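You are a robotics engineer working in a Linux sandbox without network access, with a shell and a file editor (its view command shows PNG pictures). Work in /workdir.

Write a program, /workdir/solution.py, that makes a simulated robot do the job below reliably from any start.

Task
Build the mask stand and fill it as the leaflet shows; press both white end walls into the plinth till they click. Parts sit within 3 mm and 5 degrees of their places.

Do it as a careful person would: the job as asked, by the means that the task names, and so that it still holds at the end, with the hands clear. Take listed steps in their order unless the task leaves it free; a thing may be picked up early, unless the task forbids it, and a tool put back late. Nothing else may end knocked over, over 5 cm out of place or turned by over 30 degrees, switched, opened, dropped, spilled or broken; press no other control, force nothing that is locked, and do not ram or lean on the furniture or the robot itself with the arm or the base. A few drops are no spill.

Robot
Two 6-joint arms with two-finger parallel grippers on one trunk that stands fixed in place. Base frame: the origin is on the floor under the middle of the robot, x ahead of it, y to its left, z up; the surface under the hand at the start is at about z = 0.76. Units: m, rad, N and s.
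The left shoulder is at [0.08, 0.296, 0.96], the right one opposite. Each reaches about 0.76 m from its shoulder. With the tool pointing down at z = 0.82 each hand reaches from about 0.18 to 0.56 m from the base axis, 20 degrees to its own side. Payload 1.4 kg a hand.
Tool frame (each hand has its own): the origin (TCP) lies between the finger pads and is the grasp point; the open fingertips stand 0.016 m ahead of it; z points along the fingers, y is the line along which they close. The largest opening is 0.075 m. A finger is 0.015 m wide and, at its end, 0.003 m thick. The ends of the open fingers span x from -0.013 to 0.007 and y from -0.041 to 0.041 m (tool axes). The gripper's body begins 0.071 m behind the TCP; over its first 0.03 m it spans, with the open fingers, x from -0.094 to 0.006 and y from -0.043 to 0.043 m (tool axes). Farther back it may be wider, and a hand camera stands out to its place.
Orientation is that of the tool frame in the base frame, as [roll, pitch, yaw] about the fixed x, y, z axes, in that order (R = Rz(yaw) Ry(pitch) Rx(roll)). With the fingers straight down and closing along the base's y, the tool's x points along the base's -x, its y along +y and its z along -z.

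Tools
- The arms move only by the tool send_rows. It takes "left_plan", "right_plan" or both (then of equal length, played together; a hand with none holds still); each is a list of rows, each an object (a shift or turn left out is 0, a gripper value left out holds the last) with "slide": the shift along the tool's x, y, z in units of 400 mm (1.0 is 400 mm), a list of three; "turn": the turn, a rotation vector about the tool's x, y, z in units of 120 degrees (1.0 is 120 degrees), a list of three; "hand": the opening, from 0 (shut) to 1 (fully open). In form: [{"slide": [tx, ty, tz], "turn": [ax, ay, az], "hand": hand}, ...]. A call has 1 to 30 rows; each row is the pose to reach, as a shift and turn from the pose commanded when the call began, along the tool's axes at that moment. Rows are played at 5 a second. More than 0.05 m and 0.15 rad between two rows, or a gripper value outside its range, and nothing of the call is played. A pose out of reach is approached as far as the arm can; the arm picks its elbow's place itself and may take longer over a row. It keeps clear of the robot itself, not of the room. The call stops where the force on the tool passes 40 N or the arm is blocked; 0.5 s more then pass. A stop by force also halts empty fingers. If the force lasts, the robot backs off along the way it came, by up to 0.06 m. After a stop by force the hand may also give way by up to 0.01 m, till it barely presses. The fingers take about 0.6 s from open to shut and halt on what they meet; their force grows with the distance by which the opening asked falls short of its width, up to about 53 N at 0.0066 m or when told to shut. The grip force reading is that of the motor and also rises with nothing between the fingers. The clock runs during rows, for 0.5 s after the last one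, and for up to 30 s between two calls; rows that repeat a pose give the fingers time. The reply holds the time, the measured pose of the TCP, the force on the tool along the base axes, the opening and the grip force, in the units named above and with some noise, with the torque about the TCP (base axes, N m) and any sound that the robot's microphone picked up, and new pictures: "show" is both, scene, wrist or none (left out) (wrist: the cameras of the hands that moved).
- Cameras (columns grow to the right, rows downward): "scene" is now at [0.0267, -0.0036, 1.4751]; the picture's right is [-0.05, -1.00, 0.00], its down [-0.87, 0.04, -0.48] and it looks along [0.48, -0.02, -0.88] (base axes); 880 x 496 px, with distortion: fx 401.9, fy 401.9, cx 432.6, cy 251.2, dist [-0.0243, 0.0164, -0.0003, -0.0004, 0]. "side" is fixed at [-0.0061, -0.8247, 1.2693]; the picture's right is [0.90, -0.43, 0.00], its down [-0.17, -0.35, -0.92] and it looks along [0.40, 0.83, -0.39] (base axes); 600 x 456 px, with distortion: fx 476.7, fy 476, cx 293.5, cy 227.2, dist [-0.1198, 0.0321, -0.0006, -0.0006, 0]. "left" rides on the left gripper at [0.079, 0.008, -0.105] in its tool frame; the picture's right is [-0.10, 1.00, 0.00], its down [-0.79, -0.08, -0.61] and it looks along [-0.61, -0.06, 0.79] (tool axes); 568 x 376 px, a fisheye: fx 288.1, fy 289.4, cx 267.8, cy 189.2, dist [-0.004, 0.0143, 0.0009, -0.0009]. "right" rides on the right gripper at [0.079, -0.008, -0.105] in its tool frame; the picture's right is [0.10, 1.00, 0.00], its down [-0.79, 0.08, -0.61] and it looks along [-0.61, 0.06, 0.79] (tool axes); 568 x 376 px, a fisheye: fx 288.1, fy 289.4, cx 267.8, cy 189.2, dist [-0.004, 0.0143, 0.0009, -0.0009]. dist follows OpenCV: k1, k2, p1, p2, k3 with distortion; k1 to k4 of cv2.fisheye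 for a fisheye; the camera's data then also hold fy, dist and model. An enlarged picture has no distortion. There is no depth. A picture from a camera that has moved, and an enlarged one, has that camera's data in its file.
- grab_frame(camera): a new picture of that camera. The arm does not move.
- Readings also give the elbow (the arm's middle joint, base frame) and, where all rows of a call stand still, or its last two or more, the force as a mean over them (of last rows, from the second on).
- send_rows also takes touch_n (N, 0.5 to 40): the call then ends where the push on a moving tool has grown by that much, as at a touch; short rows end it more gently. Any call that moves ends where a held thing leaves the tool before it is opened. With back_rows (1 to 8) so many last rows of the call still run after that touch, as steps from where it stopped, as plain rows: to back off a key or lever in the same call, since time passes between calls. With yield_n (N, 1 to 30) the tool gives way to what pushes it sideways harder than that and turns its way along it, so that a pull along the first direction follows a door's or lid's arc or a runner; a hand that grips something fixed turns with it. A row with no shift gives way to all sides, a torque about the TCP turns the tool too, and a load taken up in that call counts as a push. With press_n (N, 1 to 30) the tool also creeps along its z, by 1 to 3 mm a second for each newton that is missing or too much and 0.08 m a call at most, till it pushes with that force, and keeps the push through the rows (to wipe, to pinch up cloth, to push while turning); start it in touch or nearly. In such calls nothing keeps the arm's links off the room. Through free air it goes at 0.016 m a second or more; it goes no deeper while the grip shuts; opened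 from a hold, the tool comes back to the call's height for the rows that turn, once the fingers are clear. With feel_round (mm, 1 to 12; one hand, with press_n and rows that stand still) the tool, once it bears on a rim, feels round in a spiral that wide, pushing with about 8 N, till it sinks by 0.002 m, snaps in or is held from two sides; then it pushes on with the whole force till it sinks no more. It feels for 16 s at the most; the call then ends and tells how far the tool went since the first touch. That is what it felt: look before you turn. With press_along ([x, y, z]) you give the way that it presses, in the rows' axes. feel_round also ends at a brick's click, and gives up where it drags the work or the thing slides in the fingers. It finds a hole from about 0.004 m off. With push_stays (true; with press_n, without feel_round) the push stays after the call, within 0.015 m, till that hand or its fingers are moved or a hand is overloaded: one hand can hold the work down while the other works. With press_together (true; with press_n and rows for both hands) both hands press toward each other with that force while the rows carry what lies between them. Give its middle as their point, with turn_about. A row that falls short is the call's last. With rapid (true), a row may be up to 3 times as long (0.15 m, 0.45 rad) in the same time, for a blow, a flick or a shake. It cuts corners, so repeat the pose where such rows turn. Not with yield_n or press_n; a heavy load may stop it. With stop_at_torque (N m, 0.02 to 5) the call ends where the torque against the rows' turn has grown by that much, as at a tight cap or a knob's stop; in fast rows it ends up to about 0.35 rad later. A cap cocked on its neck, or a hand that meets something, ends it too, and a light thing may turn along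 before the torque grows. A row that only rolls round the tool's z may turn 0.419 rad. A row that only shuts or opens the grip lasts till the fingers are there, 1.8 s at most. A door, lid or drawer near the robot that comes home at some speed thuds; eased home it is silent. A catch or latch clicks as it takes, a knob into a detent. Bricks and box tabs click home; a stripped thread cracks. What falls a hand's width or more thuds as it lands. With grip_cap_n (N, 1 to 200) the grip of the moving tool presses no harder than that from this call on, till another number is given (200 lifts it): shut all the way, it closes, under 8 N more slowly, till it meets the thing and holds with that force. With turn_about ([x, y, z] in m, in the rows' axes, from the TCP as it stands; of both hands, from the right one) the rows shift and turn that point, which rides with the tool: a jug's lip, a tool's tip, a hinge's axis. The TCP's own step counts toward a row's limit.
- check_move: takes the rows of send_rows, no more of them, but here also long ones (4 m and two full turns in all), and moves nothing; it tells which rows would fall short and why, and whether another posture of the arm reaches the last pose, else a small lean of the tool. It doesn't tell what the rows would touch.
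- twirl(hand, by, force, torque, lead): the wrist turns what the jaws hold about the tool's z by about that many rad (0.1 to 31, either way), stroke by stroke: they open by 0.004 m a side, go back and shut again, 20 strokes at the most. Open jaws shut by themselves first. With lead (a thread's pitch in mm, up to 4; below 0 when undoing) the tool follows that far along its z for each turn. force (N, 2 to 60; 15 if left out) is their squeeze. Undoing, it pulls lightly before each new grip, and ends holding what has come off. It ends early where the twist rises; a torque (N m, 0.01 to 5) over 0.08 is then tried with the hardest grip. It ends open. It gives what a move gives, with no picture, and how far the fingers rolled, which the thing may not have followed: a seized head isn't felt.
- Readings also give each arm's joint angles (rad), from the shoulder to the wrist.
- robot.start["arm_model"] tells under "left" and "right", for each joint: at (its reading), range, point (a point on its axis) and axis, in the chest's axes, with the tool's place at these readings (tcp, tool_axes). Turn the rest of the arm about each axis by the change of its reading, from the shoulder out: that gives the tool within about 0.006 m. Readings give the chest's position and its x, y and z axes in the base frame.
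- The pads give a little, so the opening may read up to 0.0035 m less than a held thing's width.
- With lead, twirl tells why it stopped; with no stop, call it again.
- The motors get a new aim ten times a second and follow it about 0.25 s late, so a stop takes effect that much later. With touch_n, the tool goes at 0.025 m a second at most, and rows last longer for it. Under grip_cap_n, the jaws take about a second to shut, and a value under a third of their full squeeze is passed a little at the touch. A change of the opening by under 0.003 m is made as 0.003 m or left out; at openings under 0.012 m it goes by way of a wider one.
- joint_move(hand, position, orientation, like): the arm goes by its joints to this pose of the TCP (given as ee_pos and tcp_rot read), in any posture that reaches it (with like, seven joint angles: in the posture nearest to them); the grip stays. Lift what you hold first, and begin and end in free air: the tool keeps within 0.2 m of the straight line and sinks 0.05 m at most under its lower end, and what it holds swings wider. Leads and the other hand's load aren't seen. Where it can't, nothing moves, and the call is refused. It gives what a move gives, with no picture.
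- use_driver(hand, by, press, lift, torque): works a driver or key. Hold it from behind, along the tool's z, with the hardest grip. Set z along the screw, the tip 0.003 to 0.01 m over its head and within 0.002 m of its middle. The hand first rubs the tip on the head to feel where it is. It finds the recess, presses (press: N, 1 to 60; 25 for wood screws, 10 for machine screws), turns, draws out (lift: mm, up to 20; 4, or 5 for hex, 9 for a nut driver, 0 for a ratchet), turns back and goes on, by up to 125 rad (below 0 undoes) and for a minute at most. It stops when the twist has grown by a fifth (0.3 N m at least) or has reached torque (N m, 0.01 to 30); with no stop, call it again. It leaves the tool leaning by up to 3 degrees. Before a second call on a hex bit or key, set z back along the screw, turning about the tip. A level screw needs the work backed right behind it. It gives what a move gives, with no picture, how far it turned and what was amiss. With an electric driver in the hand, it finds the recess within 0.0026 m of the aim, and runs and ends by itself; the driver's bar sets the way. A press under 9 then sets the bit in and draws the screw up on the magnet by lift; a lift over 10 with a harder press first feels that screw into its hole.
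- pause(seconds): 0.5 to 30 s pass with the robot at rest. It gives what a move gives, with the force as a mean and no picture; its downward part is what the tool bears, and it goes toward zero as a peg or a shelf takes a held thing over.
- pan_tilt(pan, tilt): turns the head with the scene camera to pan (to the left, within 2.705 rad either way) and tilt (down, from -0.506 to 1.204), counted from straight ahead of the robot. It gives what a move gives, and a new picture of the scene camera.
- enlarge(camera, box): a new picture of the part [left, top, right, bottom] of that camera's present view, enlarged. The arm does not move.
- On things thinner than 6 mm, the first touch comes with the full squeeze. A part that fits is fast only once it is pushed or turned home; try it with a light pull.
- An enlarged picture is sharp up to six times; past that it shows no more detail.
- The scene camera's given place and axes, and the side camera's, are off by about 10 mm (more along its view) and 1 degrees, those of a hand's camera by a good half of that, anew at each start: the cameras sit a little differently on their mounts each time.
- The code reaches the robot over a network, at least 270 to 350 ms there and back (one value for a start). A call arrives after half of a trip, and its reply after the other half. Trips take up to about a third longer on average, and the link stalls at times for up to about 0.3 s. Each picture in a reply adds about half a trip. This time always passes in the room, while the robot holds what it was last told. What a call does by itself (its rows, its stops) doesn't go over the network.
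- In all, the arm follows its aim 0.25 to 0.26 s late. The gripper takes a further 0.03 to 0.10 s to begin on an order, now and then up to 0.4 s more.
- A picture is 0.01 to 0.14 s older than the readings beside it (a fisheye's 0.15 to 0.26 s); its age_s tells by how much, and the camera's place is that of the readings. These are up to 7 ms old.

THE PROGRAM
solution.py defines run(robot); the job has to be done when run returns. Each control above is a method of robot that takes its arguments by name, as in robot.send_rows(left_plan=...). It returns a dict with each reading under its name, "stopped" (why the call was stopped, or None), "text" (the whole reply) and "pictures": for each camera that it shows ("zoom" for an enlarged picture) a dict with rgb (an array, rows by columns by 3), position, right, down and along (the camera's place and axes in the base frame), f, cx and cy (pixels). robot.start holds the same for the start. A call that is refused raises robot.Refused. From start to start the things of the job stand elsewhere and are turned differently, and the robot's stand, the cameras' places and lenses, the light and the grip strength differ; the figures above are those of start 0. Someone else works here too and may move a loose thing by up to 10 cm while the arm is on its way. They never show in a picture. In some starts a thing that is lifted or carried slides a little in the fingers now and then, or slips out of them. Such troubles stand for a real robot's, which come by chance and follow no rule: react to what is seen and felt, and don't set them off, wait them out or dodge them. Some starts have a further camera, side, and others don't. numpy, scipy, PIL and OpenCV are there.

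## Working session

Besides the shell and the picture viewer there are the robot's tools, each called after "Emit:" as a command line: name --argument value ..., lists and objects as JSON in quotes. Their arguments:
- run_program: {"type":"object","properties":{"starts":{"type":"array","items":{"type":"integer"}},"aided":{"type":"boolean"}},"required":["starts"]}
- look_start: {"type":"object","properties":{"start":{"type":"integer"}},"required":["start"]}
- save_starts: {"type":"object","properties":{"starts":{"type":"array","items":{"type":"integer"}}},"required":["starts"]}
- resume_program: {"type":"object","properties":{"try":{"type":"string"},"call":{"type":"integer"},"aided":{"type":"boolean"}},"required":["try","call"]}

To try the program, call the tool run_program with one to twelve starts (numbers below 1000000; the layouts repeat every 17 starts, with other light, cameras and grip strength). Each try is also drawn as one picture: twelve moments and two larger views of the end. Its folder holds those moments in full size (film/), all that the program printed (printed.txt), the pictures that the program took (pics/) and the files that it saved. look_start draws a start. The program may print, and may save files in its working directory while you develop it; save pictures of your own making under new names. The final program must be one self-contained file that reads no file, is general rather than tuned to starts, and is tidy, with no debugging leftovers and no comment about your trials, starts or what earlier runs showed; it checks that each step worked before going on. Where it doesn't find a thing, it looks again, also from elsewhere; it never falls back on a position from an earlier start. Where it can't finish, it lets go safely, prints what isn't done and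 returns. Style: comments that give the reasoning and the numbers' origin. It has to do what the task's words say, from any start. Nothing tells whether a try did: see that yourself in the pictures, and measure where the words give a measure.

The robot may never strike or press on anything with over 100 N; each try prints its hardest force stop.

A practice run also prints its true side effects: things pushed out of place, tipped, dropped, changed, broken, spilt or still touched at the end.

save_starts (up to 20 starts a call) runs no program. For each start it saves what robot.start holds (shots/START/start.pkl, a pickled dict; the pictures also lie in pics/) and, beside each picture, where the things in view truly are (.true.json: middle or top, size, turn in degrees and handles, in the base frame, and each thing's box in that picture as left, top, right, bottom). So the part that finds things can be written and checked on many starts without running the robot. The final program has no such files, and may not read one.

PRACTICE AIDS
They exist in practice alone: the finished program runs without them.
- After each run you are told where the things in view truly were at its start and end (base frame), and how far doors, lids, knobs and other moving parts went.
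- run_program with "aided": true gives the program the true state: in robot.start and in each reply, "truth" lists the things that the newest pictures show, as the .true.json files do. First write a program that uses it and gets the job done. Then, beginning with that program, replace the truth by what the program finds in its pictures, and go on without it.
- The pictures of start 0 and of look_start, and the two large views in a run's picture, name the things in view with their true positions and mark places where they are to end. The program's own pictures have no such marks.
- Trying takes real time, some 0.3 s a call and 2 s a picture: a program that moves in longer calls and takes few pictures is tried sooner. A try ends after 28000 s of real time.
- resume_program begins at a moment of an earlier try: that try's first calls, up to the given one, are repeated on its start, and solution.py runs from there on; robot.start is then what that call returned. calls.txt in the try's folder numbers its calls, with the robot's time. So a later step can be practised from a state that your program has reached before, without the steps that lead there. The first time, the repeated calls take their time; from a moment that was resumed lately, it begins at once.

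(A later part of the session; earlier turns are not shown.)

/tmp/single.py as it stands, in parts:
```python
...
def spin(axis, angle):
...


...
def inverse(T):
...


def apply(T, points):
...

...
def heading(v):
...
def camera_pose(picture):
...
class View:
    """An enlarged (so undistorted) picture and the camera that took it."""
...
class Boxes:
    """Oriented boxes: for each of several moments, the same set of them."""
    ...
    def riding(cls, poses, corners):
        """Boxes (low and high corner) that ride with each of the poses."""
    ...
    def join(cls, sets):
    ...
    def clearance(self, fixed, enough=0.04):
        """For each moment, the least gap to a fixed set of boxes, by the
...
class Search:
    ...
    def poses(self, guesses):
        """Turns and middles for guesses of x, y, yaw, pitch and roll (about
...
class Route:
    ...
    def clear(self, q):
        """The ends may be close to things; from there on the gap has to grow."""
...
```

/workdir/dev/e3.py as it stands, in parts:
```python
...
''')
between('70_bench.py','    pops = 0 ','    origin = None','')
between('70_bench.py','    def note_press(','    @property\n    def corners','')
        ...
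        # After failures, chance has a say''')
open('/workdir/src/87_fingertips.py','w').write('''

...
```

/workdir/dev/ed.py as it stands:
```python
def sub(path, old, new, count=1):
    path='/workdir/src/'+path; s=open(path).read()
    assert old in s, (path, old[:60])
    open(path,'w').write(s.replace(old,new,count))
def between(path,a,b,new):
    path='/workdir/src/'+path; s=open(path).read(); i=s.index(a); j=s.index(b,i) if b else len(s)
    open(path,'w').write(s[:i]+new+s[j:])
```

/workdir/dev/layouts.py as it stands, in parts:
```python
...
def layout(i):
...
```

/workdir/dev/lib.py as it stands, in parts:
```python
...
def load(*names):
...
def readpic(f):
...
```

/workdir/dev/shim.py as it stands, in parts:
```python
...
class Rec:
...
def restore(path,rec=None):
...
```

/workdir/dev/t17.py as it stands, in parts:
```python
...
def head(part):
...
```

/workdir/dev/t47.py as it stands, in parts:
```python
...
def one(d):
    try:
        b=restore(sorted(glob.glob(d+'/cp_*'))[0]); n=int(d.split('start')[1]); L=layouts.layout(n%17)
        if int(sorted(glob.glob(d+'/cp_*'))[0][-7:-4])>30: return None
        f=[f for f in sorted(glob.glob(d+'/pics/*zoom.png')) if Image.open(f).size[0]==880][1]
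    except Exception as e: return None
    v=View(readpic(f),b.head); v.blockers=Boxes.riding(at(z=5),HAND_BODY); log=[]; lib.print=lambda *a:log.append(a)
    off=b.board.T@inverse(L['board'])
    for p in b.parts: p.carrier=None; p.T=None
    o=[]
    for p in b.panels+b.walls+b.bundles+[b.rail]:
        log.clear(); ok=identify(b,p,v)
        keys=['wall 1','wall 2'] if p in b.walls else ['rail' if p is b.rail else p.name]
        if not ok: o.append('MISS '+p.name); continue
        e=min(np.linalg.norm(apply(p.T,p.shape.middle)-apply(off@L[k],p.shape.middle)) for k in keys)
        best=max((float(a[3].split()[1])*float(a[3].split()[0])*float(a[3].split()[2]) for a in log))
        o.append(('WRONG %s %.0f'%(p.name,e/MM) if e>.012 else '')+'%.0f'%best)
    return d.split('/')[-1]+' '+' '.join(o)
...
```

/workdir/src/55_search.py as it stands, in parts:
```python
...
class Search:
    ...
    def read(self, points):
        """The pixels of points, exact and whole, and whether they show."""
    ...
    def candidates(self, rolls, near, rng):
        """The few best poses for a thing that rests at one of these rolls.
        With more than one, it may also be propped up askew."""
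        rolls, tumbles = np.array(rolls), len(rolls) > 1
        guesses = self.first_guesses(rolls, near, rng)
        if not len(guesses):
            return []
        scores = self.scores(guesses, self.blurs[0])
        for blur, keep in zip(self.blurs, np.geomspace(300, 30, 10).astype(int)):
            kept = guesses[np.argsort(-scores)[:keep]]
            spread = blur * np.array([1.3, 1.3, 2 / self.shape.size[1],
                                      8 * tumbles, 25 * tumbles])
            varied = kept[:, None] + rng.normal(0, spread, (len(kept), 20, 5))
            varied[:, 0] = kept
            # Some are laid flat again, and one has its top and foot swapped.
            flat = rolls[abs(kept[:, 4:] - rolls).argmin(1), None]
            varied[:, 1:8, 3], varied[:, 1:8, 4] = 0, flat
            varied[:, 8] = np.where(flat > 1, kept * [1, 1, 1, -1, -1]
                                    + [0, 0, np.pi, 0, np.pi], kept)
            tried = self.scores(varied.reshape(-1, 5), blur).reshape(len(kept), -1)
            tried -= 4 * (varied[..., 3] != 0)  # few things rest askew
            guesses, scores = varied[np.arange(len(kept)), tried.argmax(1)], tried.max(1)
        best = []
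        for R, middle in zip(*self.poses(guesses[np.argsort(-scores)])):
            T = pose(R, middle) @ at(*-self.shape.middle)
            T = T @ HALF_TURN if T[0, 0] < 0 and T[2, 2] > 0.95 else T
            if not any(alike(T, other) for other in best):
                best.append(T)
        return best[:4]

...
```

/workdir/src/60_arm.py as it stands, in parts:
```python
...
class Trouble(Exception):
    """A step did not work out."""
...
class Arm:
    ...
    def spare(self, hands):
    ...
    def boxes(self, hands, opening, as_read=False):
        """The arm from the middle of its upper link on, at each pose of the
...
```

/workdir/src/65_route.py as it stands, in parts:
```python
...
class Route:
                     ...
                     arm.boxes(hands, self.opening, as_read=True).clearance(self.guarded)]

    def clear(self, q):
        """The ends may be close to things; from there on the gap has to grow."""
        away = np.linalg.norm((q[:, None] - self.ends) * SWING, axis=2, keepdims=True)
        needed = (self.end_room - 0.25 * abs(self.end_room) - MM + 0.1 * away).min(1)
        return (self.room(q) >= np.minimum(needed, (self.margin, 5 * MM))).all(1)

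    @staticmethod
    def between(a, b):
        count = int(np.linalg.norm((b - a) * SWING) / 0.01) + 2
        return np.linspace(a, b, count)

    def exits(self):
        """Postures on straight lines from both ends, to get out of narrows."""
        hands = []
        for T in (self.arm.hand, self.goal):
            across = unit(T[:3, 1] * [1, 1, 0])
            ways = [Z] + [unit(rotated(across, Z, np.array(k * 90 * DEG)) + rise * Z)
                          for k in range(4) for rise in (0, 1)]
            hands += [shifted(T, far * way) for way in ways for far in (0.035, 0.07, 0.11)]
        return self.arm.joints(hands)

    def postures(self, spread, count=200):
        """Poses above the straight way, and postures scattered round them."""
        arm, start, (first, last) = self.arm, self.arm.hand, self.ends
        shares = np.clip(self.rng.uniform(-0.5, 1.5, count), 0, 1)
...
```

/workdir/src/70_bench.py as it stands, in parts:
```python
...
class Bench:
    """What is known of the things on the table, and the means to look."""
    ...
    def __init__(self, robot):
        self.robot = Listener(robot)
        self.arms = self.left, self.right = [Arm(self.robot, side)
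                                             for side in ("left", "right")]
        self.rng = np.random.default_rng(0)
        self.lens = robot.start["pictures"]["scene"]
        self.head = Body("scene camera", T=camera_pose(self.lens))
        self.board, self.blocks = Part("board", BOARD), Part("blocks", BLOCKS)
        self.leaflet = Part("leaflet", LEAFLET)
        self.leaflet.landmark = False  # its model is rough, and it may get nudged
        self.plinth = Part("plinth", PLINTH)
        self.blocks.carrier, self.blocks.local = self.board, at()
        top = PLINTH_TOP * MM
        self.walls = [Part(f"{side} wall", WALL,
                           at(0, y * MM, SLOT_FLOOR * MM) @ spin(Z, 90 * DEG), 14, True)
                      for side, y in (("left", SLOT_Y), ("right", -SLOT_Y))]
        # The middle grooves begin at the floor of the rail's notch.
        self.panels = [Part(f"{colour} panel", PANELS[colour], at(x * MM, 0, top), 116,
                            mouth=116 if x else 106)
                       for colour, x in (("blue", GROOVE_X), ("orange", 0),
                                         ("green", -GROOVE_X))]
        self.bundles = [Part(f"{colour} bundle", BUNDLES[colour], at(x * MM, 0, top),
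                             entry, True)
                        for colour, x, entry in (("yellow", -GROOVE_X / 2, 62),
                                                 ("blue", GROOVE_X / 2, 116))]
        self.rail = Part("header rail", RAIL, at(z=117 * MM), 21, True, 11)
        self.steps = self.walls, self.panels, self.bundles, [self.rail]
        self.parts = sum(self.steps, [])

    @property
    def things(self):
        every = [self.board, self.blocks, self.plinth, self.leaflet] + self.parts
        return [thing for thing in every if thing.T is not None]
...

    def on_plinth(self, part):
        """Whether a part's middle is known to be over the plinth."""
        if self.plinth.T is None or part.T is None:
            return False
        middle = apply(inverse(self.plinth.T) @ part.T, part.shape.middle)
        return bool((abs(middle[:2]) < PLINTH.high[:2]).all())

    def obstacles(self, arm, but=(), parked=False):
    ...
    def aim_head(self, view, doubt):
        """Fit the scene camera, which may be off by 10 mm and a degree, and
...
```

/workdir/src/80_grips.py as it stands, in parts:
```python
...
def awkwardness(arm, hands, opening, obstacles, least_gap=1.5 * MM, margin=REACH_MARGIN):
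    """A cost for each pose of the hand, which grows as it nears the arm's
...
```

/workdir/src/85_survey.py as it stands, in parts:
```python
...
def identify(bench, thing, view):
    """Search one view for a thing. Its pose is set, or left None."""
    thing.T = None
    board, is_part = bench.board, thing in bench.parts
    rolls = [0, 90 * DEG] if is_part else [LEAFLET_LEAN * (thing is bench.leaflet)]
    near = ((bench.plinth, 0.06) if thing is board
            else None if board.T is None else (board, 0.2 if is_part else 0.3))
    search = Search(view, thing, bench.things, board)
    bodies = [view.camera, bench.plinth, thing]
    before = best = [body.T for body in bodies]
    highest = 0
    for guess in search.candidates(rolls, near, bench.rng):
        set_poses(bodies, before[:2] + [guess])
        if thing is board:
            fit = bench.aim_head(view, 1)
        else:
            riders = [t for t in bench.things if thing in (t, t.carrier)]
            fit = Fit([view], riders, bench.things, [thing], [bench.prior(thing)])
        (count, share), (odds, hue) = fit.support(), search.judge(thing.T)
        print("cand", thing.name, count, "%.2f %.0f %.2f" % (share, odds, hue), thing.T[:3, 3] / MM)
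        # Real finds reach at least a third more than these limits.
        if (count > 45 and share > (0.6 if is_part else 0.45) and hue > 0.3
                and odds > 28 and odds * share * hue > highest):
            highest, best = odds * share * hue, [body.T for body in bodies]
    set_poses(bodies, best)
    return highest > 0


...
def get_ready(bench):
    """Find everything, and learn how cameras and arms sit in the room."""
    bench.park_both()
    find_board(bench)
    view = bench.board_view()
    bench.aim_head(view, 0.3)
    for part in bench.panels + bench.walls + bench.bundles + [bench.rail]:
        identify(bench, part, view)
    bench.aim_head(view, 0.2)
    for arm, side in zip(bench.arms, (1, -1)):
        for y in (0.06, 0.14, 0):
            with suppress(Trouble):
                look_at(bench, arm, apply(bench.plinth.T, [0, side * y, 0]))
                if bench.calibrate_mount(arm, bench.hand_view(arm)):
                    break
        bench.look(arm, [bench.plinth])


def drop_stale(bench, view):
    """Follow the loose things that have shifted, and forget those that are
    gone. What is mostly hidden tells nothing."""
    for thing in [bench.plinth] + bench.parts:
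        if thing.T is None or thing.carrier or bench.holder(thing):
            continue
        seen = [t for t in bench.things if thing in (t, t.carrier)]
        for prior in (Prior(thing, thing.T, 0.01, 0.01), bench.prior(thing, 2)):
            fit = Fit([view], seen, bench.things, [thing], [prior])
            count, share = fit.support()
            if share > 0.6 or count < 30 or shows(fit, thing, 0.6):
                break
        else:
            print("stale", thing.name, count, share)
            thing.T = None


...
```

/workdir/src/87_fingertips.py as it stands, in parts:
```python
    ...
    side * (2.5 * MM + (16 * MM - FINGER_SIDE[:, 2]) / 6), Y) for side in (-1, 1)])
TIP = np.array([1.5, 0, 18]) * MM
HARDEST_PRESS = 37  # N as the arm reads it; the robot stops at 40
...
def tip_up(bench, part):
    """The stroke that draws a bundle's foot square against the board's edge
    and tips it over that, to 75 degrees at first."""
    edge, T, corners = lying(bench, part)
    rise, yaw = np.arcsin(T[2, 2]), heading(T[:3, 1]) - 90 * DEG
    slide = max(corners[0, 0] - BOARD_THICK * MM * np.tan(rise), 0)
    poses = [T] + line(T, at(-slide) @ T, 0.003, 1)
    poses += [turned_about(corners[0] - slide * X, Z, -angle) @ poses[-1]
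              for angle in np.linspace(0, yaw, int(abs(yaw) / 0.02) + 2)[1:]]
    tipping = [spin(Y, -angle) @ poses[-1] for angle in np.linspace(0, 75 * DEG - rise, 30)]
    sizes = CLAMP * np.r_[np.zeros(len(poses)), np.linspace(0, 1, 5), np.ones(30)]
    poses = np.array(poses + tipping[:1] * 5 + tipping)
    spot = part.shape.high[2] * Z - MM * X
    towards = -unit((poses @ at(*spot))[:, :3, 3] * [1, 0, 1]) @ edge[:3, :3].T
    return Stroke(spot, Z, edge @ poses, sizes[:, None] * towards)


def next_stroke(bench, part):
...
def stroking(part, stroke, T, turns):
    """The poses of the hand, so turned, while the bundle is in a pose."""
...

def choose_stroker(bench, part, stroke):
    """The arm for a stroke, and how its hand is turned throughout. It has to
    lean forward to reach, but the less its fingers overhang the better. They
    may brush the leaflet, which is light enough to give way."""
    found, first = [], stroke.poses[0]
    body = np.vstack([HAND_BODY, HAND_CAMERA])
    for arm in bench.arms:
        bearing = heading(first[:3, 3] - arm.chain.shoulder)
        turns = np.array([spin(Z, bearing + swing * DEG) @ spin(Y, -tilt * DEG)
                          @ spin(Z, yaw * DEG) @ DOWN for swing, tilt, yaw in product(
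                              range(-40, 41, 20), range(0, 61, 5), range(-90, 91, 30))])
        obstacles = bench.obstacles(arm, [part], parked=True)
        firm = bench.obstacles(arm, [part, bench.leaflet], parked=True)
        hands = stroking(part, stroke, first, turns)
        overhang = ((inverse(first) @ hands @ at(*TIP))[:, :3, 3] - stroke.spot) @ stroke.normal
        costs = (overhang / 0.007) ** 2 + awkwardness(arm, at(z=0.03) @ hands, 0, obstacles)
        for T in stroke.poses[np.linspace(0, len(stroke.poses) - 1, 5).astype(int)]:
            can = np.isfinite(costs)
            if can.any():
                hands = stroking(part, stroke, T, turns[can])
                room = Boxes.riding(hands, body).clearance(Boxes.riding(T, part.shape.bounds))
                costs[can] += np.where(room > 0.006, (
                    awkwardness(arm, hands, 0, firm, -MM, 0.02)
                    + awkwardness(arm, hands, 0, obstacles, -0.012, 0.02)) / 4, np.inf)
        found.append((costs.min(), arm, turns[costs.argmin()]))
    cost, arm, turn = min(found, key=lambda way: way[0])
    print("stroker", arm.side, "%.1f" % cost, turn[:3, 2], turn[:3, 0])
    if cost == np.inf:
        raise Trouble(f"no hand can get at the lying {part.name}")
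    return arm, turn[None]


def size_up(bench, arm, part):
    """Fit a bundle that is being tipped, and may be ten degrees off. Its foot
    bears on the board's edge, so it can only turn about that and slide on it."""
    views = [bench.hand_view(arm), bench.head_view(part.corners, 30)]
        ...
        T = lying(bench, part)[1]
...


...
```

```bash
cd /workdir/dev; cat > t56.py <<'E'
"""replay the first two scene pictures of every full run through find_board + identification"""
from shim import *
class R: start=pickle.load(open('/workdir/shots/0/start.pkl','rb')); Refused=Exception
def one(d):
    n=int(d.split('start')[1]); L=layouts.layout(n%17)
    fs=[f for f in sorted(glob.glob(d+'/pics/*zoom.png'))[:3] if Image.open(f).size[0]==880]
    if len(fs)<2: return None
    b=Bench(Rec(R())); b.lens=readpic(d+'/pics/000_scene.png'); b.head.T=camera_pose(b.lens)
    def view(f):
        v=View(readpic(f),b.head); v.blockers=Boxes.riding(at(z=5),HAND_BODY); return v
    log=[]; lib.print=lambda *a:log.append(a); t=time.process_time()
    v=view(fs[0])
    if not(identify(b,b.plinth,v) and identify(b,b.board,v)): return d+' NO BOARD'
    identify(b,b.leaflet,v); v=view(fs[1]); b.aim_head(v,.3)
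    off=b.board.T@inverse(L['board']); o=[]
    for p in b.search_order:
        log.clear(); ok=identify(b,p,v)
        keys=['wall 1','wall 2'] if p in b.walls else ['rail' if p is b.rail else p.name]
        if not ok: o.append('MISS '+p.name); continue
        e=min(np.linalg.norm(apply(p.T,p.shape.middle)-apply(off@L[k],p.shape.middle)) for k in keys)
        ms=sorted((float(a[3].split()[1])*float(a[3].split()[0])*float(a[3].split()[2]) for a in log),reverse=True)
        o.append(('WRONG %s %.0f '%(p.name,e/MM) if e>.012 else '')+'%.0f'%ms[0])
    return d.split('/')[-1]+' L%d '%(n%17)+' '.join(o)+' %.0fs'%(time.process_time()-t)
if __name__=='__main__':
    from multiprocessing import Pool
    ds={}
    for d in sorted(glob.glob('/workdir/runs/0[3-9]*')):
        if os.path.exists(d+'/log.txt') and 'cand plinth' in open(d+'/log.txt').read().split('checkpoint')[0]: ds[d.split('start')[1]]=d
    if sys.argv[1:]: ds={k:v for k,v in ds.items() if k in sys.argv[1:]}
    for x in Pool(2).imap(one,list(ds.values())):
        if x: print(x,flush=True)
E
python3 - <<'E'
from ed import *
sub('85_survey.py','''        print("cand", thing.name, count, "%.2f %.0f %.2f" % (share, odds, hue), thing.T[:3, 3] / MM)
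        # Real finds reach at least a third more than these limits.
        if (count > 45 and share > (0.6 if is_part else 0.45) and hue > 0.3
                and odds > 28 and odds * share * hue > highest):
            highest, best = odds * share * hue, [body.T for body in bodies]
''','''        print("cand", thing.name, count, "%.2f %.0f %.2f" % (share, odds, hue), thing.T[:3, 3] / MM)
        # Beside the board, the leaflet's rim or the wood can pass for a part.
        merit = odds * share * hue * (0.5 if is_part and not bench.over(board, thing) else 1)
        # Real finds reach at least a third more than these limits.
        if (count > 45 and share > (0.6 if is_part else 0.45) and hue > 0.3
                and odds > 28 and merit > highest):
            highest, best = merit, [body.T for body in bodies]
''')
sub('85_survey.py','for part in bench.panels + bench.walls + bench.bundles + [bench.rail]:','for part in bench.search_order:')
sub('85_survey.py','''        for thing in [bench.plinth] + bench.parts:
            if thing.local is None:
''','''        for thing in [bench.plinth] + bench.search_order:
            if thing.local is None:
''')
sub('55_search.py','return best[:4]','return best[:6]')
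sub('70_bench.py','''        self.parts = sum(self.steps, [])
''','''        self.parts = sum(self.steps, [])
        # What is found hides its edges from later searches, so the things that
        # are hardest to mistake come first.
        self.search_order = self.panels + [self.rail] + self.bundles + self.walls
''')
sub('70_bench.py','''    def on_plinth(self, part):
        """Whether a part's middle is known to be over the plinth."""
        if self.plinth.T is None or part.T is None:
            return False
        middle = apply(inverse(self.plinth.T) @ part.T, part.shape.middle)
        return bool((abs(middle[:2]) < PLINTH.high[:2]).all())
''','''    @staticmethod
    def over(base, part):
        """Whether a part's middle is known to be over the plinth or the board."""
        if base.T is None or part.T is None:
            return False
        middle = apply(inverse(base.T) @ part.T, part.shape.middle)
        return bool((abs(middle[:2]) < base.shape.high[:2]).all())

    def on_plinth(self, part):
        return self.over(self.plinth, part)
''')
sub('../dev/shim.py',"    return b\ndef fmt","    b.search_order=b.panels+[b.rail]+b.bundles+b.walls\n    return b\ndef fmt")
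E
export OMP_NUM_THREADS=1 OPENBLAS_NUM_THREADS=1; time python3 t56.py
```

```text
033_start35 L1 48 75 42 79 28 32 85 78 22s
032_start44 L10 43 81 30 60 29 52 44 44 22s
039_start55 L4 40 73 34 62 27 37 64 54 24s
032_start59 L8 32 80 37 84 35 35 90 80 24s
039_start60 L9 42 73 34 78 41 33 65 48 25s
039_start62 L11 45 79 32 65 36 35 54 52 26s
033_start57 L6 38 80 28 93 36 29 79 70 24s
039_start66 L15 21 60 24 41 56 52 75 78 24s
034_start17 L0 38 72 27 66 32 49 60 49 24s
036_start22 L5 48 69 37 73 29 53 78 77 24s
038_start29 L12 42 73 39 79 54 30 62 60 25s
038_start30 L13 42 71 29 54 42 48 55 55 25s
038_start32 L15 39 81 23 55 44 59 101 71 25s
036_start33 L16 29 46 25 96 36 58 59 52 25s
038_start49 L15 18 51 24 46 57 46 63 67 23s
041_start68 L0 39 71 38 69 38 53 75 75 24s
041_start72 L4 46 77 36 71 32 42 72 64 24s
041_start73 L5 38 70 32 40 31 31 74 67 25s
041_start76 L8 36 80 30 80 30 44 80 57 22s
041_start77 L9 33 67 29 60 50 52 80 59 21s
043_start79 L11 31 85 31 WRONG header rail 65 71 42 32 83 61 21s
041_start80 L12 43 78 37 90 53 31 71 72 21s
043_start83 L15 35 76 27 56 29 49 84 63 25s
041_start84 L16 39 67 31 85 34 53 71 49 24s
043_start100 L15 20 64 31 58 52 37 55 54 23s
045_start117 L15 41 83 27 69 48 53 102 77 24s
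043_start89 L4 48 77 38 59 28 33 64 46 24s
043_start90 L5 41 81 35 59 33 63 57 52 24s
043_start96 L11 37 92 31 76 42 33 87 57 24s
043_start97 L12 44 74 33 73 51 31 66 58 24s
045_start103 L1 42 78 32 70 27 32 68 64 24s
045_start104 L2 52 73 36 17 42 37 67 55 24s
045_start105 L3 43 74 28 81 55 54 91 79 21s
045_start108 L6 52 82 40 78 37 35 63 67 21s
045_start109 L7 50 69 31 MISS header rail 45 34 81 67 22s
045_start111 L9 51 85 31 67 47 50 82 71 21s
045_start112 L10 37 81 34 66 30 50 43 38 23s
045_start113 L11 29 85 32 82 42 36 84 90 23s
045_start115 L13 32 68 30 53 37 56 58 45 25s
045_start116 L14 42 77 35 26 30 39 69 53 25s
045_start134 L15 37 86 27 65 44 59 84 62 24s
053_start138 L2 27 54 29 MISS header rail 37 38 60 56 24s
053_start139 L3 50 77 31 91 48 41 79 75 25s
053_start140 L4 31 66 25 69 24 24 62 43 25s
053_start141 L5 37 75 28 64 24 55 57 51 23s
053_start142 L6 48 83 33 97 36 36 71 65 23s
053_start144 L8 32 76 26 80 26 45 76 65 22s
053_start145 L9 26 78 27 65 44 39 86 84 23s
Still running in the background as job /tmp/bash_jobs.1000/7ac00d47ddc7 (pid 14397).
```

```bash
cd /workdir; grep "^cand" runs/053_start148/log.txt | head -30; echo; grep "^cand" runs/043_start79/log.txt | head -30 | grep -i "rail"; sleep 60; tail -5 /tmp/bash_jobs.1000/7ac00d47ddc7/stdout
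```

```text
cand plinth 105 0.96 174 0.80 [384.91 -31.6  770.5 ]
cand board 359 0.82 206 0.69 [427.7  -23.81 770.49]
cand leaflet 120 0.81 126 0.72 [705.67  -3.61 761.  ]
cand leaflet 120 0.82 115 0.65 [713.76 -30.42 760.92]
cand leaflet 123 0.83 113 0.65 [681.11 -11.91 761.38]
cand leaflet 118 0.62 66 0.74 [708.23  81.57 760.58]
cand blue panel 66 0.95 78 0.62 [422.84 214.08 770.49]
cand orange panel 65 0.95 79 0.96 [367.66 214.53 770.5 ]
cand orange panel 67 0.75 60 0.98 [368.21 239.87 770.5 ]
cand green panel 62 0.95 63 0.62 [312.69 215.   770.49]
cand left wall 133 0.76 53 0.89 [ 362.93 -213.13  770.5 ]
cand left wall 174 0.78 67 0.92 [ 361.97 -298.36  770.5 ]
cand left wall 83 0.86 68 0.81 [ 730.05 -231.38  768.77]
cand left wall 151 0.69 61 0.76 [ 649.31 -111.01  765.83]
cand right wall 133 0.76 52 0.88 [ 362.95 -213.2   770.49]
cand right wall 82 0.82 58 0.81 [ 695.45 -223.3   764.34]
cand right wall 151 0.69 61 0.75 [ 649.26 -111.1   765.81]
cand right wall 61 0.93 60 0.79 [ 765.8  -241.12  760.03]
cand yellow bundle 82 0.94 56 0.83 [670.96  14.57 783.41]
cand yellow bundle 79 0.99 62 0.76 [581.69  17.19 774.59]
cand yellow bundle 83 0.96 66 0.84 [664.83  14.12 791.87]
cand yellow bundle 104 0.72 34 0.65 [607.73  17.45 767.28]
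cand blue bundle 111 0.92 56 0.65 [511.58 214.04 770.45]
cand header rail 104 0.94 102 0.89 [ 593.84 -224.18  765.91]
cand header rail 98 0.73 71 0.94 [ 636.49 -241.32  766.03]
cand header rail 104 0.61 60 0.90 [ 601.36 -224.22  760.09]
cand yellow bundle 77 0.94 74 0.78 [581.21  15.86 775.87]
cand yellow bundle 78 0.92 72 0.77 [666.28  14.91 776.19]
cand yellow bundle 101 0.74 35 0.65 [615.3   16.21 764.76]
cand leaflet 112 0.92 178 0.64 [684.69 -11.89 761.28]

cand header rail 115 0.93 88 0.90 [ 675.83 -203.88  775.14]
cand header rail 120 0.80 61 0.87 [ 657.79 -204.79  796.84]
cand header rail 113 0.69 48 0.76 [ 681.71 -203.37  767.2 ]
cand header rail 105 0.54 45 0.94 [ 679.62 -199.4   770.43]
053_start145 L9 26 78 27 65 44 39 86 84 23s
053_start147 L11 29 82 33 69 44 34 56 58 26s
053_start148 L12 45 73 37 86 47 32 48 45 26s
053_start149 L13 35 60 30 51 41 55 52 57 26s
053_start151 L15 41 82 29 67 51 45 66 53 26s
```

```bash
cd /workdir/dev; python3 - <<'E'
from ed import *
sub('85_survey.py','''        # Beside the board, the leaflet's rim or the wood can pass for a part.
        merit = odds * share * hue * (0.5 if is_part and not bench.over(board, thing) else 1)
''','''        # Walls and panels come in holders on the board. Beside it, the
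        # leaflet's white rim or the wood's grain can pass for one of them.
        astray = thing in bench.walls + bench.panels and not bench.over(board, thing)
        merit = odds * share * hue * (0.5 if astray else 1)
''')
sub('70_bench.py','''        # What is found hides its edges from later searches, so the things that
        # are hardest to mistake come first.
        self.search_order = self.panels + [self.rail] + self.bundles + self.walls
''','''        # What is found is left out of later searches, so the things that are
        # hard to mistake or that hide others come first.
        self.search_order = self.panels + self.walls + self.bundles + [self.rail]
''')
sub('../dev/shim.py',"b.panels+[b.rail]+b.bundles+b.walls","b.panels+b.walls+b.bundles+[b.rail]")
E
sleep 5; export OMP_NUM_THREADS=1 OPENBLAS_NUM_THREADS=1; time python3 t56.py 79 104 109 116 138 140 148 152 112 44 113 96 147 62 17 59
```

```text
032_start44 L10 43 81 30 42 39 28 52 66 20s
032_start59 L8 32 80 37 90 80 35 40 84 20s
039_start62 L11 45 79 32 53 50 31 30 69 23s
034_start17 L0 38 72 27 66 49 30 51 67 23s
043_start79 L11 31 85 31 86 61 52 32 74 23s
043_start96 L11 37 92 31 78 59 41 30 79 23s
045_start104 L2 52 73 36 80 68 43 37 30 25s
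045_start109 L7 50 69 31 73 65 43 34 MISS header rail 25s
045_start112 L10 37 81 34 37 34 32 50 67 26s
045_start113 L11 29 85 32 85 91 41 39 80 25s
045_start116 L14 42 77 35 68 59 31 38 34 26s
053_start138 L2 27 54 29 60 51 39 36 MISS header rail 25s
053_start140 L4 31 66 25 63 44 28 26 71 26s
053_start147 L11 29 82 33 61 52 39 35 75 27s
053_start148 L12 45 73 37 50 35 52 33 85 26s
053_start152 L16 21 43 22 71 52 37 66 89 26s
real	3m18.870s
user	6m19.238s
sys	0m10.965s
```

```bash
cd /workdir; for r in 053_start151 053_start148 053_start149 053_start141 053_start152 045_start117 045_start134 052_start136; do echo "--- $r"; grep -E "^(lying|stroker|start|end|short|sized|trouble|checkpoint)" runs/$r/log.txt 2>/dev/null | awk '/^checkpoint/{c=$2; next} {printf "%s %s\n", c, $0}' | head -16 | cut -c1-170; done
```

```text
--- 053_start151
014 lying [  3.13 124.92  -9.97   4.4  -25.06 -11.47] [0.93 0.   0.36]
014 stroker left 11.3 [ 0.76  0.05 -0.64] [ 0.07 -1.   -0.  ]
014 lying [  3.01 124.94 -10.35   3.4  -25.06 -10.93] [0.93 0.   0.36]
014 start [0.16 1.26 2.29]
014 start [-0.6   0.97 -0.37]
014 end [-26.33   8.37 -51.54]
027 lying [  1.72 125.48 -10.5    2.07 -24.52 -10.64] [0.97 0.   0.25]
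027 stroker left 7.5 [ 0.48 -0.72 -0.5 ] [ 0.58  0.69 -0.43]
027 lying [  1.26 -24.65  -9.58   1.99 125.35 -10.72] [ 0.97 -0.    0.25]
027 trouble the left arm was stopped: stopped in row 16 (left hand): the force on the tool passed its limit at 40 N (the readings are from after the stop); the commanded 
083 trouble the right wall does not go in
386 lying [ -3.09 124.6   -9.3    1.56 -25.31 -12.09] [0.98 0.03 0.21]
386 stroker left 8.5 [ 0.48 -0.72 -0.5 ] [ 0.58  0.69 -0.43]
386 lying [ -0.24 -24.67  -8.59  -0.07 125.31 -11.1 ] [ 1.   -0.    0.02]
386 trouble the left arm can't reach that far
501 lying [ -0.24 -24.67  -8.59  -0.07 125.31 -11.1 ] [ 1.   -0.    0.02]
--- 053_start148
016 lying [  1.3  -33.27  -9.62   5.88 116.65 -11.45] [ 0.98 -0.03  0.2 ]
016 stroker left 4.3 [ 0.3  -0.76 -0.57] [ 0.28  0.64 -0.71]
016 lying [  2.36 -33.27 -11.04   5.72 116.69 -11.11] [ 0.98 -0.02  0.21]
016 start [-0.14 -1.3   4.18]
016 start [-1.19  0.06 -1.19]
016 end [-20.91  11.08 -42.14]
028 lying [ -0.   -34.39 -10.27   0.62 115.61 -10.97] [ 1. -0.  0.]
028 stroker left 5.7 [ 0.28 -0.71 -0.64] [ 0.26  0.7  -0.66]
028 lying [ -0.02 -34.36 -10.67   0.45 115.64 -11.07] [ 1.   -0.    0.01]
028 start [ 1.47 -1.41  9.19]
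028 start [ 0.82 -0.48  0.14]
028 end [ 6.18  1.74 -2.93]
028 sized 414 0.86
028 short 20.9 [ 11.61 117.29  -4.86  11.71 -32.71  -4.65] [-6.36  0.16 88.03]
028 sized 295 0.96
028 short -1.3 [ 13.2  117.47  -0.04  13.44 -32.53  -0.25] [-5.91 -1.91 88.67]
--- 053_start149
017 lying [  7.31 155.33 -10.18  16.25 330.1  -10.94] [ 0.93 -0.05  0.36]
017 stroker left 1.4 [ 0.26 -0.02 -0.97] [-0.07 -1.   -0.  ]
017 lying [  7.31 155.23 -10.19  16.45 329.99 -11.09] [ 0.93 -0.05  0.36]
017 start [ 0.19  0.55 -1.05]
017 end [ 6.72  0.71 -0.69]
017 sized 508 0.94
017 short 24.1 [ 11.21 154.31  -5.42  11.46 329.3   -5.37] [-11.76   2.15  93.36]
017 sized 367 0.88
017 short -2.3 [ 12.37 154.03   0.19  12.51 329.03   0.6 ] [-10.62   2.03  93.44]
017 sized 362 0.87
017 short -2.3 [ 12.05 153.93   0.37  12.19 328.93   0.6 ] [-11.01   1.72  93.02]
017 sized 368 0.91
017 short -0.9 [ 11.93 153.86  -0.06  12.2  328.86  -0.04] [-10.98   2.12  92.69]
--- 053_start141
016 lying [-14.05 115.46   1.22  22.01 286.67  -2.12] [ 0.97 -0.21 -0.09]
016 stroker right 1.4 [ 0.42  0.76 -0.5 ] [ 0.64 -0.64 -0.43]
016 lying [-14.   115.96   0.52  23.11 286.93  -3.6 ] [ 0.97 -0.21 -0.09]
016 start [-1.28  0.27 -1.32]
016 start [-1.54 -0.63 -2.9 ]
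016 start [ 0.59 -0.48 -0.53]
016 end [ 2.67 -1.53  6.34]
028 lying [  2.72 183.91 -10.55  35.63 355.79 -11.01] [ 0.98 -0.19  0.  ]
028 stroker left 6.4 [ 0.5  -0.07 -0.87] [ 0.14  0.99 -0.  ]
028 lying [  3.1  184.67 -11.81  36.53 356.44 -11.54] [ 0.98 -0.19  0.01]
028 start [-1.24 -0.73 -5.61]
028 start [-0.64 -0.36 -0.9 ]
028 end [-25.01   2.03 -32.01]
042 lying [ -1.03 179.5  -10.67  -0.63 354.5  -11.08] [ 1.   -0.    0.01]
042 stroker left 4.4 [ 0.36  0.22 -0.91] [ 0.07 -0.98 -0.21]
042 lying [ -0.18 179.77 -10.68   0.51 354.77 -11.3 ] [ 1.   -0.    0.01]
--- 053_start152
017 lying [ -8.55 232.15  -0.35  61.79 392.32  -5.27] [ 0.91 -0.4  -0.06]
017 stroker left 1.2 [ 0.26  0.04 -0.97] [-0.33 -0.93 -0.13]
017 lying [ -8.68 231.42   1.49  61.28 391.76  -3.09] [ 0.91 -0.4  -0.08]
017 start [-1.57  0.34 -1.05]
017 start [-1.38 -0.26 -1.65]
017 start [ 0.8  -1.19 -1.35]
017 end [0.89 0.72 5.07]
030 lying [ 72.05 370.05 -10.74  74.05 195.06 -10.83] [1.   0.01 0.01]
030 stroker left 6.6 [ 0.5   0.05 -0.87] [-0.09  1.   -0.  ]
030 lying [ 73.09 370.89 -10.54  74.11 195.9  -12.03] [1.   0.01 0.01]
030 start [0.4  2.31 0.75]
030 start [ 0.48 -0.19  1.25]
030 end [ 2.72 -0.47 -1.86]
030 sized 480 0.92
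030 short 19.7 [ 10.35 193.38  -3.25  11.34 368.37  -3.05] [-7.03  2.07 91.22]
030 sized 339 0.91
--- 045_start117
014 lying [  2.54 125.02  -9.58   4.52 -24.96 -11.78] [0.93 0.01 0.36]
014 stroker left 6.8 [ 0.73 -0.22 -0.64] [-0.28 -0.96 -0.  ]
014 lying [  3.79 124.74 -10.91   4.2  -25.26 -11.13] [0.93 0.   0.37]
014 start [0.78 0.61 3.53]
014 start [ 0.04 -0.24  1.11]
014 end [ 2.46  0.65 -1.37]
014 sized 518 0.83
014 short 23.5 [ 10.55 -24.55  -4.19  11.46 125.44  -5.2 ] [-12.73  -0.61  84.5 ]
014 sized 430 0.89
014 short 2.9 [ 11.85 -24.48  -0.47  12.99 125.51  -1.02] [-14.24  -0.53  85.56]
014 sized 406 0.90
014 short 0.5 [ 12.33 -24.63  -0.12  13.57 125.37  -0.41] [-14.31  -0.51  85.52]
--- 045_start134
014 lying [  2.6  125.13  -9.49   4.85 -24.84 -11.99] [0.93 0.01 0.36]
014 stroker left 11.4 [ 0.76  0.06 -0.64] [ 0.08 -1.   -0.  ]
014 lying [  2.66 124.94  -9.95   3.44 -25.05 -11.05] [0.93 0.   0.36]
014 start [-1.84 -0.27 -3.68]
014 start [ 2.27  0.67 -0.57]
014 start [-0.21 -2.65  3.08]
014 end [ 1.74 -1.31 -1.6 ]
014 sized 413 0.83
014 short 12.7 [ 14.28 126.51  -3.02  15.39 -23.49  -3.79] [-1.44 -3.02 84.84]
014 sized 452 0.85
014 short 1.1 [ 14.24 126.43  -0.03  14.68 -23.57  -0.38] [-1.35 -2.43 85.28]
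--- 052_start136
```

```bash
cd /workdir/dev; python3 - <<'E'
from ed import *
sub('87_fingertips.py','''    spot = part.shape.high[2] * Z - MM * X
''','''    # The fingers bear 15 mm below the upper face; less where the bundle leans
    # on the leaflet and leaves them little room. To save reach, they bear up to
    # a quarter of its length off the middle, towards the nearer shoulder.
    aside = min(apply(inverse(part.T), [arm.chain.shoulder for arm in bench.arms])[:, 1], key=abs)
    spot = np.array([-MM - 0.01 * np.sin(rise), np.clip(aside / 5, *part.shape.bounds[:, 1] / 2),
                     part.shape.high[2]])
''')
between('87_fingertips.py','def choose_stroker','def size_up','''def choose_stroker(bench, part, stroke):
    """The arm for a stroke, and how its hand is turned throughout. It has to
    lean forward to reach, but fingers that overhang the bundle's upper edge at
    a slope near 40 degrees slide over it. They may brush the leaflet, which is
    light enough to give way."""
    found, first = [], stroke.poses[0]
    body = np.vstack([HAND_BODY, HAND_CAMERA])
    for arm in bench.arms:
        bearing = heading(first[:3, 3] - arm.chain.shoulder)
        turns = np.array([spin(Z, bearing + swing * DEG) @ spin(Y, -tilt * DEG)
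                          @ spin(Z, yaw * DEG) @ DOWN for swing, tilt, yaw in product(
                              range(-45, 46, 15), range(0, 61, 3), range(-90, 91, 15))])
        obstacles = bench.obstacles(arm, [part], parked=True)
        firm = bench.obstacles(arm, [part, bench.leaflet], parked=True)
        hands = stroking(part, stroke, first, turns)
        deeper = stroking(part, stroke._replace(spot=stroke.spot + 0.005 * X), first, turns)
        slope = np.arctan((deeper - hands)[:, :3, 3] @ first[:3, :3] @ stroke.normal / 0.005)
        costs = (slope / (25 * DEG)) ** 4 + awkwardness(arm, at(z=0.03) @ hands, 0, obstacles)
        for T in stroke.poses[np.linspace(0, len(stroke.poses) - 1, 5).astype(int)]:
            can = np.isfinite(costs)
            if can.any():
                hands = stroking(part, stroke, T, turns[can])
                room = Boxes.riding(hands, body).clearance(Boxes.riding(T, part.shape.bounds))
                costs[can] += np.where(room > 0.006, (
                    awkwardness(arm, hands, 0, firm, -MM)
                    + awkwardness(arm, hands, 0, obstacles, -0.012) / 3) / 3, np.inf)
        found.append((costs.min(), arm, turns[costs.argmin()], slope[costs.argmin()]))
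    cost, arm, turn, slope = min(found, key=lambda way: way[0])
    print("stroker", arm.side, "%.1f" % cost, turn[:3, 2], turn[:3, 0], "slope %.0f" % (slope / DEG))
    if cost == np.inf:
        raise Trouble(f"no hand can get at the lying {part.name}")
    return arm, turn[None]


''')
E
cat > t57.py <<'E'
from shim import *
for r,c in (('053_start151','014'),('053_start151','027'),('053_start151','501'),('045_start134','014'),('045_start117','014'),('053_start148','016'),('053_start148','028'),('053_start149','017'),('053_start141','016'),('053_start141','028'),('053_start152','017'),('053_start152','030')):
    fs=sorted(glob.glob(f'/workdir/runs/{r}/cp_*')); i=[k for k,f in enumerate(fs) if f.endswith(c+'.pkl')][0]
    b=restore(fs[i]); ps=[p for p in b.bundles if p.T is not None and p.T[2,2]<.7]
    if not ps:
        # the checkpoint precedes the survey: redo it from the picture
        f=[f for f in sorted(glob.glob(f'/workdir/runs/{r}/pics/*zoom.png')) if Image.open(f).size[0]==880]
        calls=[l.split() for l in open(f'/workdir/runs/{r}/calls.txt')]
        print(r,c,'no lying',[p.T is None for p in b.bundles]); continue
    p=ps[0]; print(r,c,end=' '); t=time.process_time()
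    try:
        kind=next_stroke(b,p); s=kind(b,p); arm,turn=choose_stroker(b,p,s)
        H=np.vstack([stroking(p,s,T,turn) for T in s.poses])
        room=arm.boxes(H[:1],0).clearance(Boxes.riding(b.leaflet.T,LEAFLET.bounds))
        print('   ',kind.__name__,'spot',s.spot/MM,'spare %.2f'%arm.spare(H).min(),'leaflet',room/MM,'dist %.3f'%np.linalg.norm(H[0,:2,3]-arm.chain.shoulder[:2]),'%.1fs'%(time.process_time()-t))
    except Trouble as e: print(e)
E
python3 t57.py
```

```text
053_start151 014 lying [  3.13 124.92  -9.97   4.4  -25.06 -11.47] [0.93 0.   0.36]
stroker left 6.7 [ 0.71 -0.02 -0.71] [-0.02 -1.   -0.  ] slope 33
    tip_up spot [-4.64 35.31 85.  ] spare 0.28 leaflet [-5.56] dist 0.683 0.5s
053_start151 027 no lying [True, False]
053_start151 501 lying [ -0.24 -24.67  -8.59  -0.07 125.31 -11.1 ] [ 1.   -0.    0.02]
stroker left 4.6 [ 0.78 -0.02 -0.63] [-0.02 -1.   -0.  ] slope 0
    tip_up spot [-1.22 33.01 85.  ] spare 0.31 leaflet [-2.75] dist 0.708 0.4s
045_start134 014 lying [  2.6  125.13  -9.49   4.85 -24.84 -11.99] [0.93 0.01 0.36]
stroker left 5.5 [ 0.74 -0.44 -0.5 ] [-0.63 -0.21 -0.75] slope 24
    tip_up spot [-4.63 36.21 85.  ] spare 0.21 leaflet [-6.3] dist 0.682 0.6s
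045_start117 014 lying [  2.54 125.02  -9.58   4.52 -24.96 -11.78] [0.93 0.01 0.36]
stroker left 2.9 [ 0.74 -0.45 -0.5 ] [-0.63 -0.2  -0.75] slope 24
    tip_up spot [-4.61 36.85 85.  ] spare 0.17 leaflet [4.] dist 0.697 0.5s
053_start148 016 lying [  1.3  -33.27  -9.62   5.88 116.65 -11.45] [ 0.98 -0.03  0.2 ]
stroker left 0.9 [ 0.74 -0.4  -0.54] [-0.65 -0.63 -0.42] slope -0
    tip_up spot [-3.01 37.5  85.  ] spare 0.80 leaflet [20.15] dist 0.642 1.1s
053_start148 028 no lying [True, False]
053_start149 017 lying [  7.31 155.33 -10.18  16.25 330.1  -10.94] [ 0.93 -0.05  0.36]
stroker left 1.0 [ 0.4   0.08 -0.91] [-0.29 -0.94 -0.2 ] slope 10
    tip_up spot [-4.61  1.21 92.  ] spare 0.72 leaflet [27.46] dist 0.539 1.3s
053_start141 016 lying [-14.05 115.46   1.22  22.01 286.67  -2.12] [ 0.97 -0.21 -0.09]
stroker left 0.9 [ 0.68  0.18 -0.71] [-0.47 -0.64 -0.61] slope 2
    shove spot [  0.  -87.5  46. ] spare 0.89 leaflet [40.] dist 0.571 1.5s
053_start141 028 no lying [False, True]
053_start152 017 lying [ -8.55 232.15  -0.35  61.79 392.32  -5.27] [ 0.91 -0.4  -0.06]
stroker left 1.0 [ 0.29 -0.11 -0.95] [-0.57 -0.82 -0.08] slope 0
    shove spot [ -0.  -67.5  -0. ] spare 0.84 leaflet [40.] dist 0.437 1.5s
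053_start152 030 no lying [False, True]
```

```bash
cd /workdir/dev; python3 - <<'E'
from ed import *
sub('87_fingertips.py','''        hands = stroking(part, stroke, first, turns)
        deeper = stroking(part, stroke._replace(spot=stroke.spot + 0.005 * X), first, turns)
        slope = np.arctan((deeper - hands)[:, :3, 3] @ first[:3, :3] @ stroke.normal / 0.005)
        costs = (slope / (25 * DEG)) ** 4 + awkwardness(arm, at(z=0.03) @ hands, 0, obstacles)
''','''        ridges = FINGER_RIDGES @ (inverse(first) @ turns)[:, :3, :3].transpose(0, 2, 1)
        slope = np.arctan2(ridges @ stroke.normal, ridges @ X).max(1).clip(0)
        costs = (slope / (25 * DEG)) ** 4 + awkwardness(
            arm, at(z=0.03) @ stroking(part, stroke, first, turns), 0, obstacles)
''')
sub('87_fingertips.py','''TIP = np''','''FINGER_RIDGES = np.array(list(product((0, 0.37), (-1 / 6, 1 / 6), [1])))  # towards the end
TIP = np''')
E
python3 t57.py
```

```text
053_start151 014 lying [  3.13 124.92  -9.97   4.4  -25.06 -11.47] [0.93 0.   0.36]
stroker left 6.7 [ 0.71 -0.02 -0.71] [-0.02 -1.   -0.  ] slope 33
    tip_up spot [-4.64 35.31 85.  ] spare 0.28 leaflet [-5.56] dist 0.683 0.5s
053_start151 027 no lying [True, False]
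053_start151 501 lying [ -0.24 -24.67  -8.59  -0.07 125.31 -11.1 ] [ 1.   -0.    0.02]
stroker left 30.2 [ 0.74 -0.01 -0.67] [-0.02 -1.   -0.  ] slope 56
    tip_up spot [-1.22 33.01 85.  ] spare 0.18 leaflet [-3.4] dist 0.708 0.4s
045_start134 014 lying [  2.6  125.13  -9.49   4.85 -24.84 -11.99] [0.93 0.01 0.36]
stroker left 6.2 [ 0.61 -0.36 -0.71] [ 0.34  0.92 -0.18] slope 31
    tip_up spot [-4.63 36.21 85.  ] spare 0.21 leaflet [-5.99] dist 0.678 0.5s
045_start117 014 lying [  2.54 125.02  -9.58   4.52 -24.96 -11.78] [0.93 0.01 0.36]
stroker left 4.6 [ 0.71 -0.02 -0.71] [-0.03 -1.   -0.  ] slope 33
    tip_up spot [-4.61 36.85 85.  ] spare 0.27 leaflet [10.98] dist 0.692 0.5s
053_start148 016 lying [  1.3  -33.27  -9.62   5.88 116.65 -11.45] [ 0.98 -0.03  0.2 ]
stroker left 2.4 [ 0.35 -0.57 -0.74] [ 0.33  0.82 -0.47] slope 26
    tip_up spot [-3.01 37.5  85.  ] spare 0.33 leaflet [31.04] dist 0.633 1.0s
053_start148 028 no lying [True, False]
053_start149 017 lying [  7.31 155.33 -10.18  16.25 330.1  -10.94] [ 0.93 -0.05  0.36]
stroker left 1.0 [ 0.4   0.08 -0.91] [-0.29 -0.94 -0.2 ] slope 11
    tip_up spot [-4.61  1.21 92.  ] spare 0.72 leaflet [27.46] dist 0.539 1.3s
053_start141 016 lying [-14.05 115.46   1.22  22.01 286.67  -2.12] [ 0.97 -0.21 -0.09]
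stroker left 0.9 [ 0.68  0.18 -0.71] [-0.47 -0.64 -0.61] slope 2
    shove spot [  0.  -87.5  46. ] spare 0.89 leaflet [40.] dist 0.571 1.4s
053_start141 028 no lying [False, True]
053_start152 017 lying [ -8.55 232.15  -0.35  61.79 392.32  -5.27] [ 0.91 -0.4  -0.06]
stroker left 1.0 [ 0.29 -0.11 -0.95] [-0.57 -0.82 -0.08] slope 0
    shove spot [ -0.  -67.5  -0. ] spare 0.84 leaflet [40.] dist 0.437 1.4s
053_start152 030 no lying [False, True]
```

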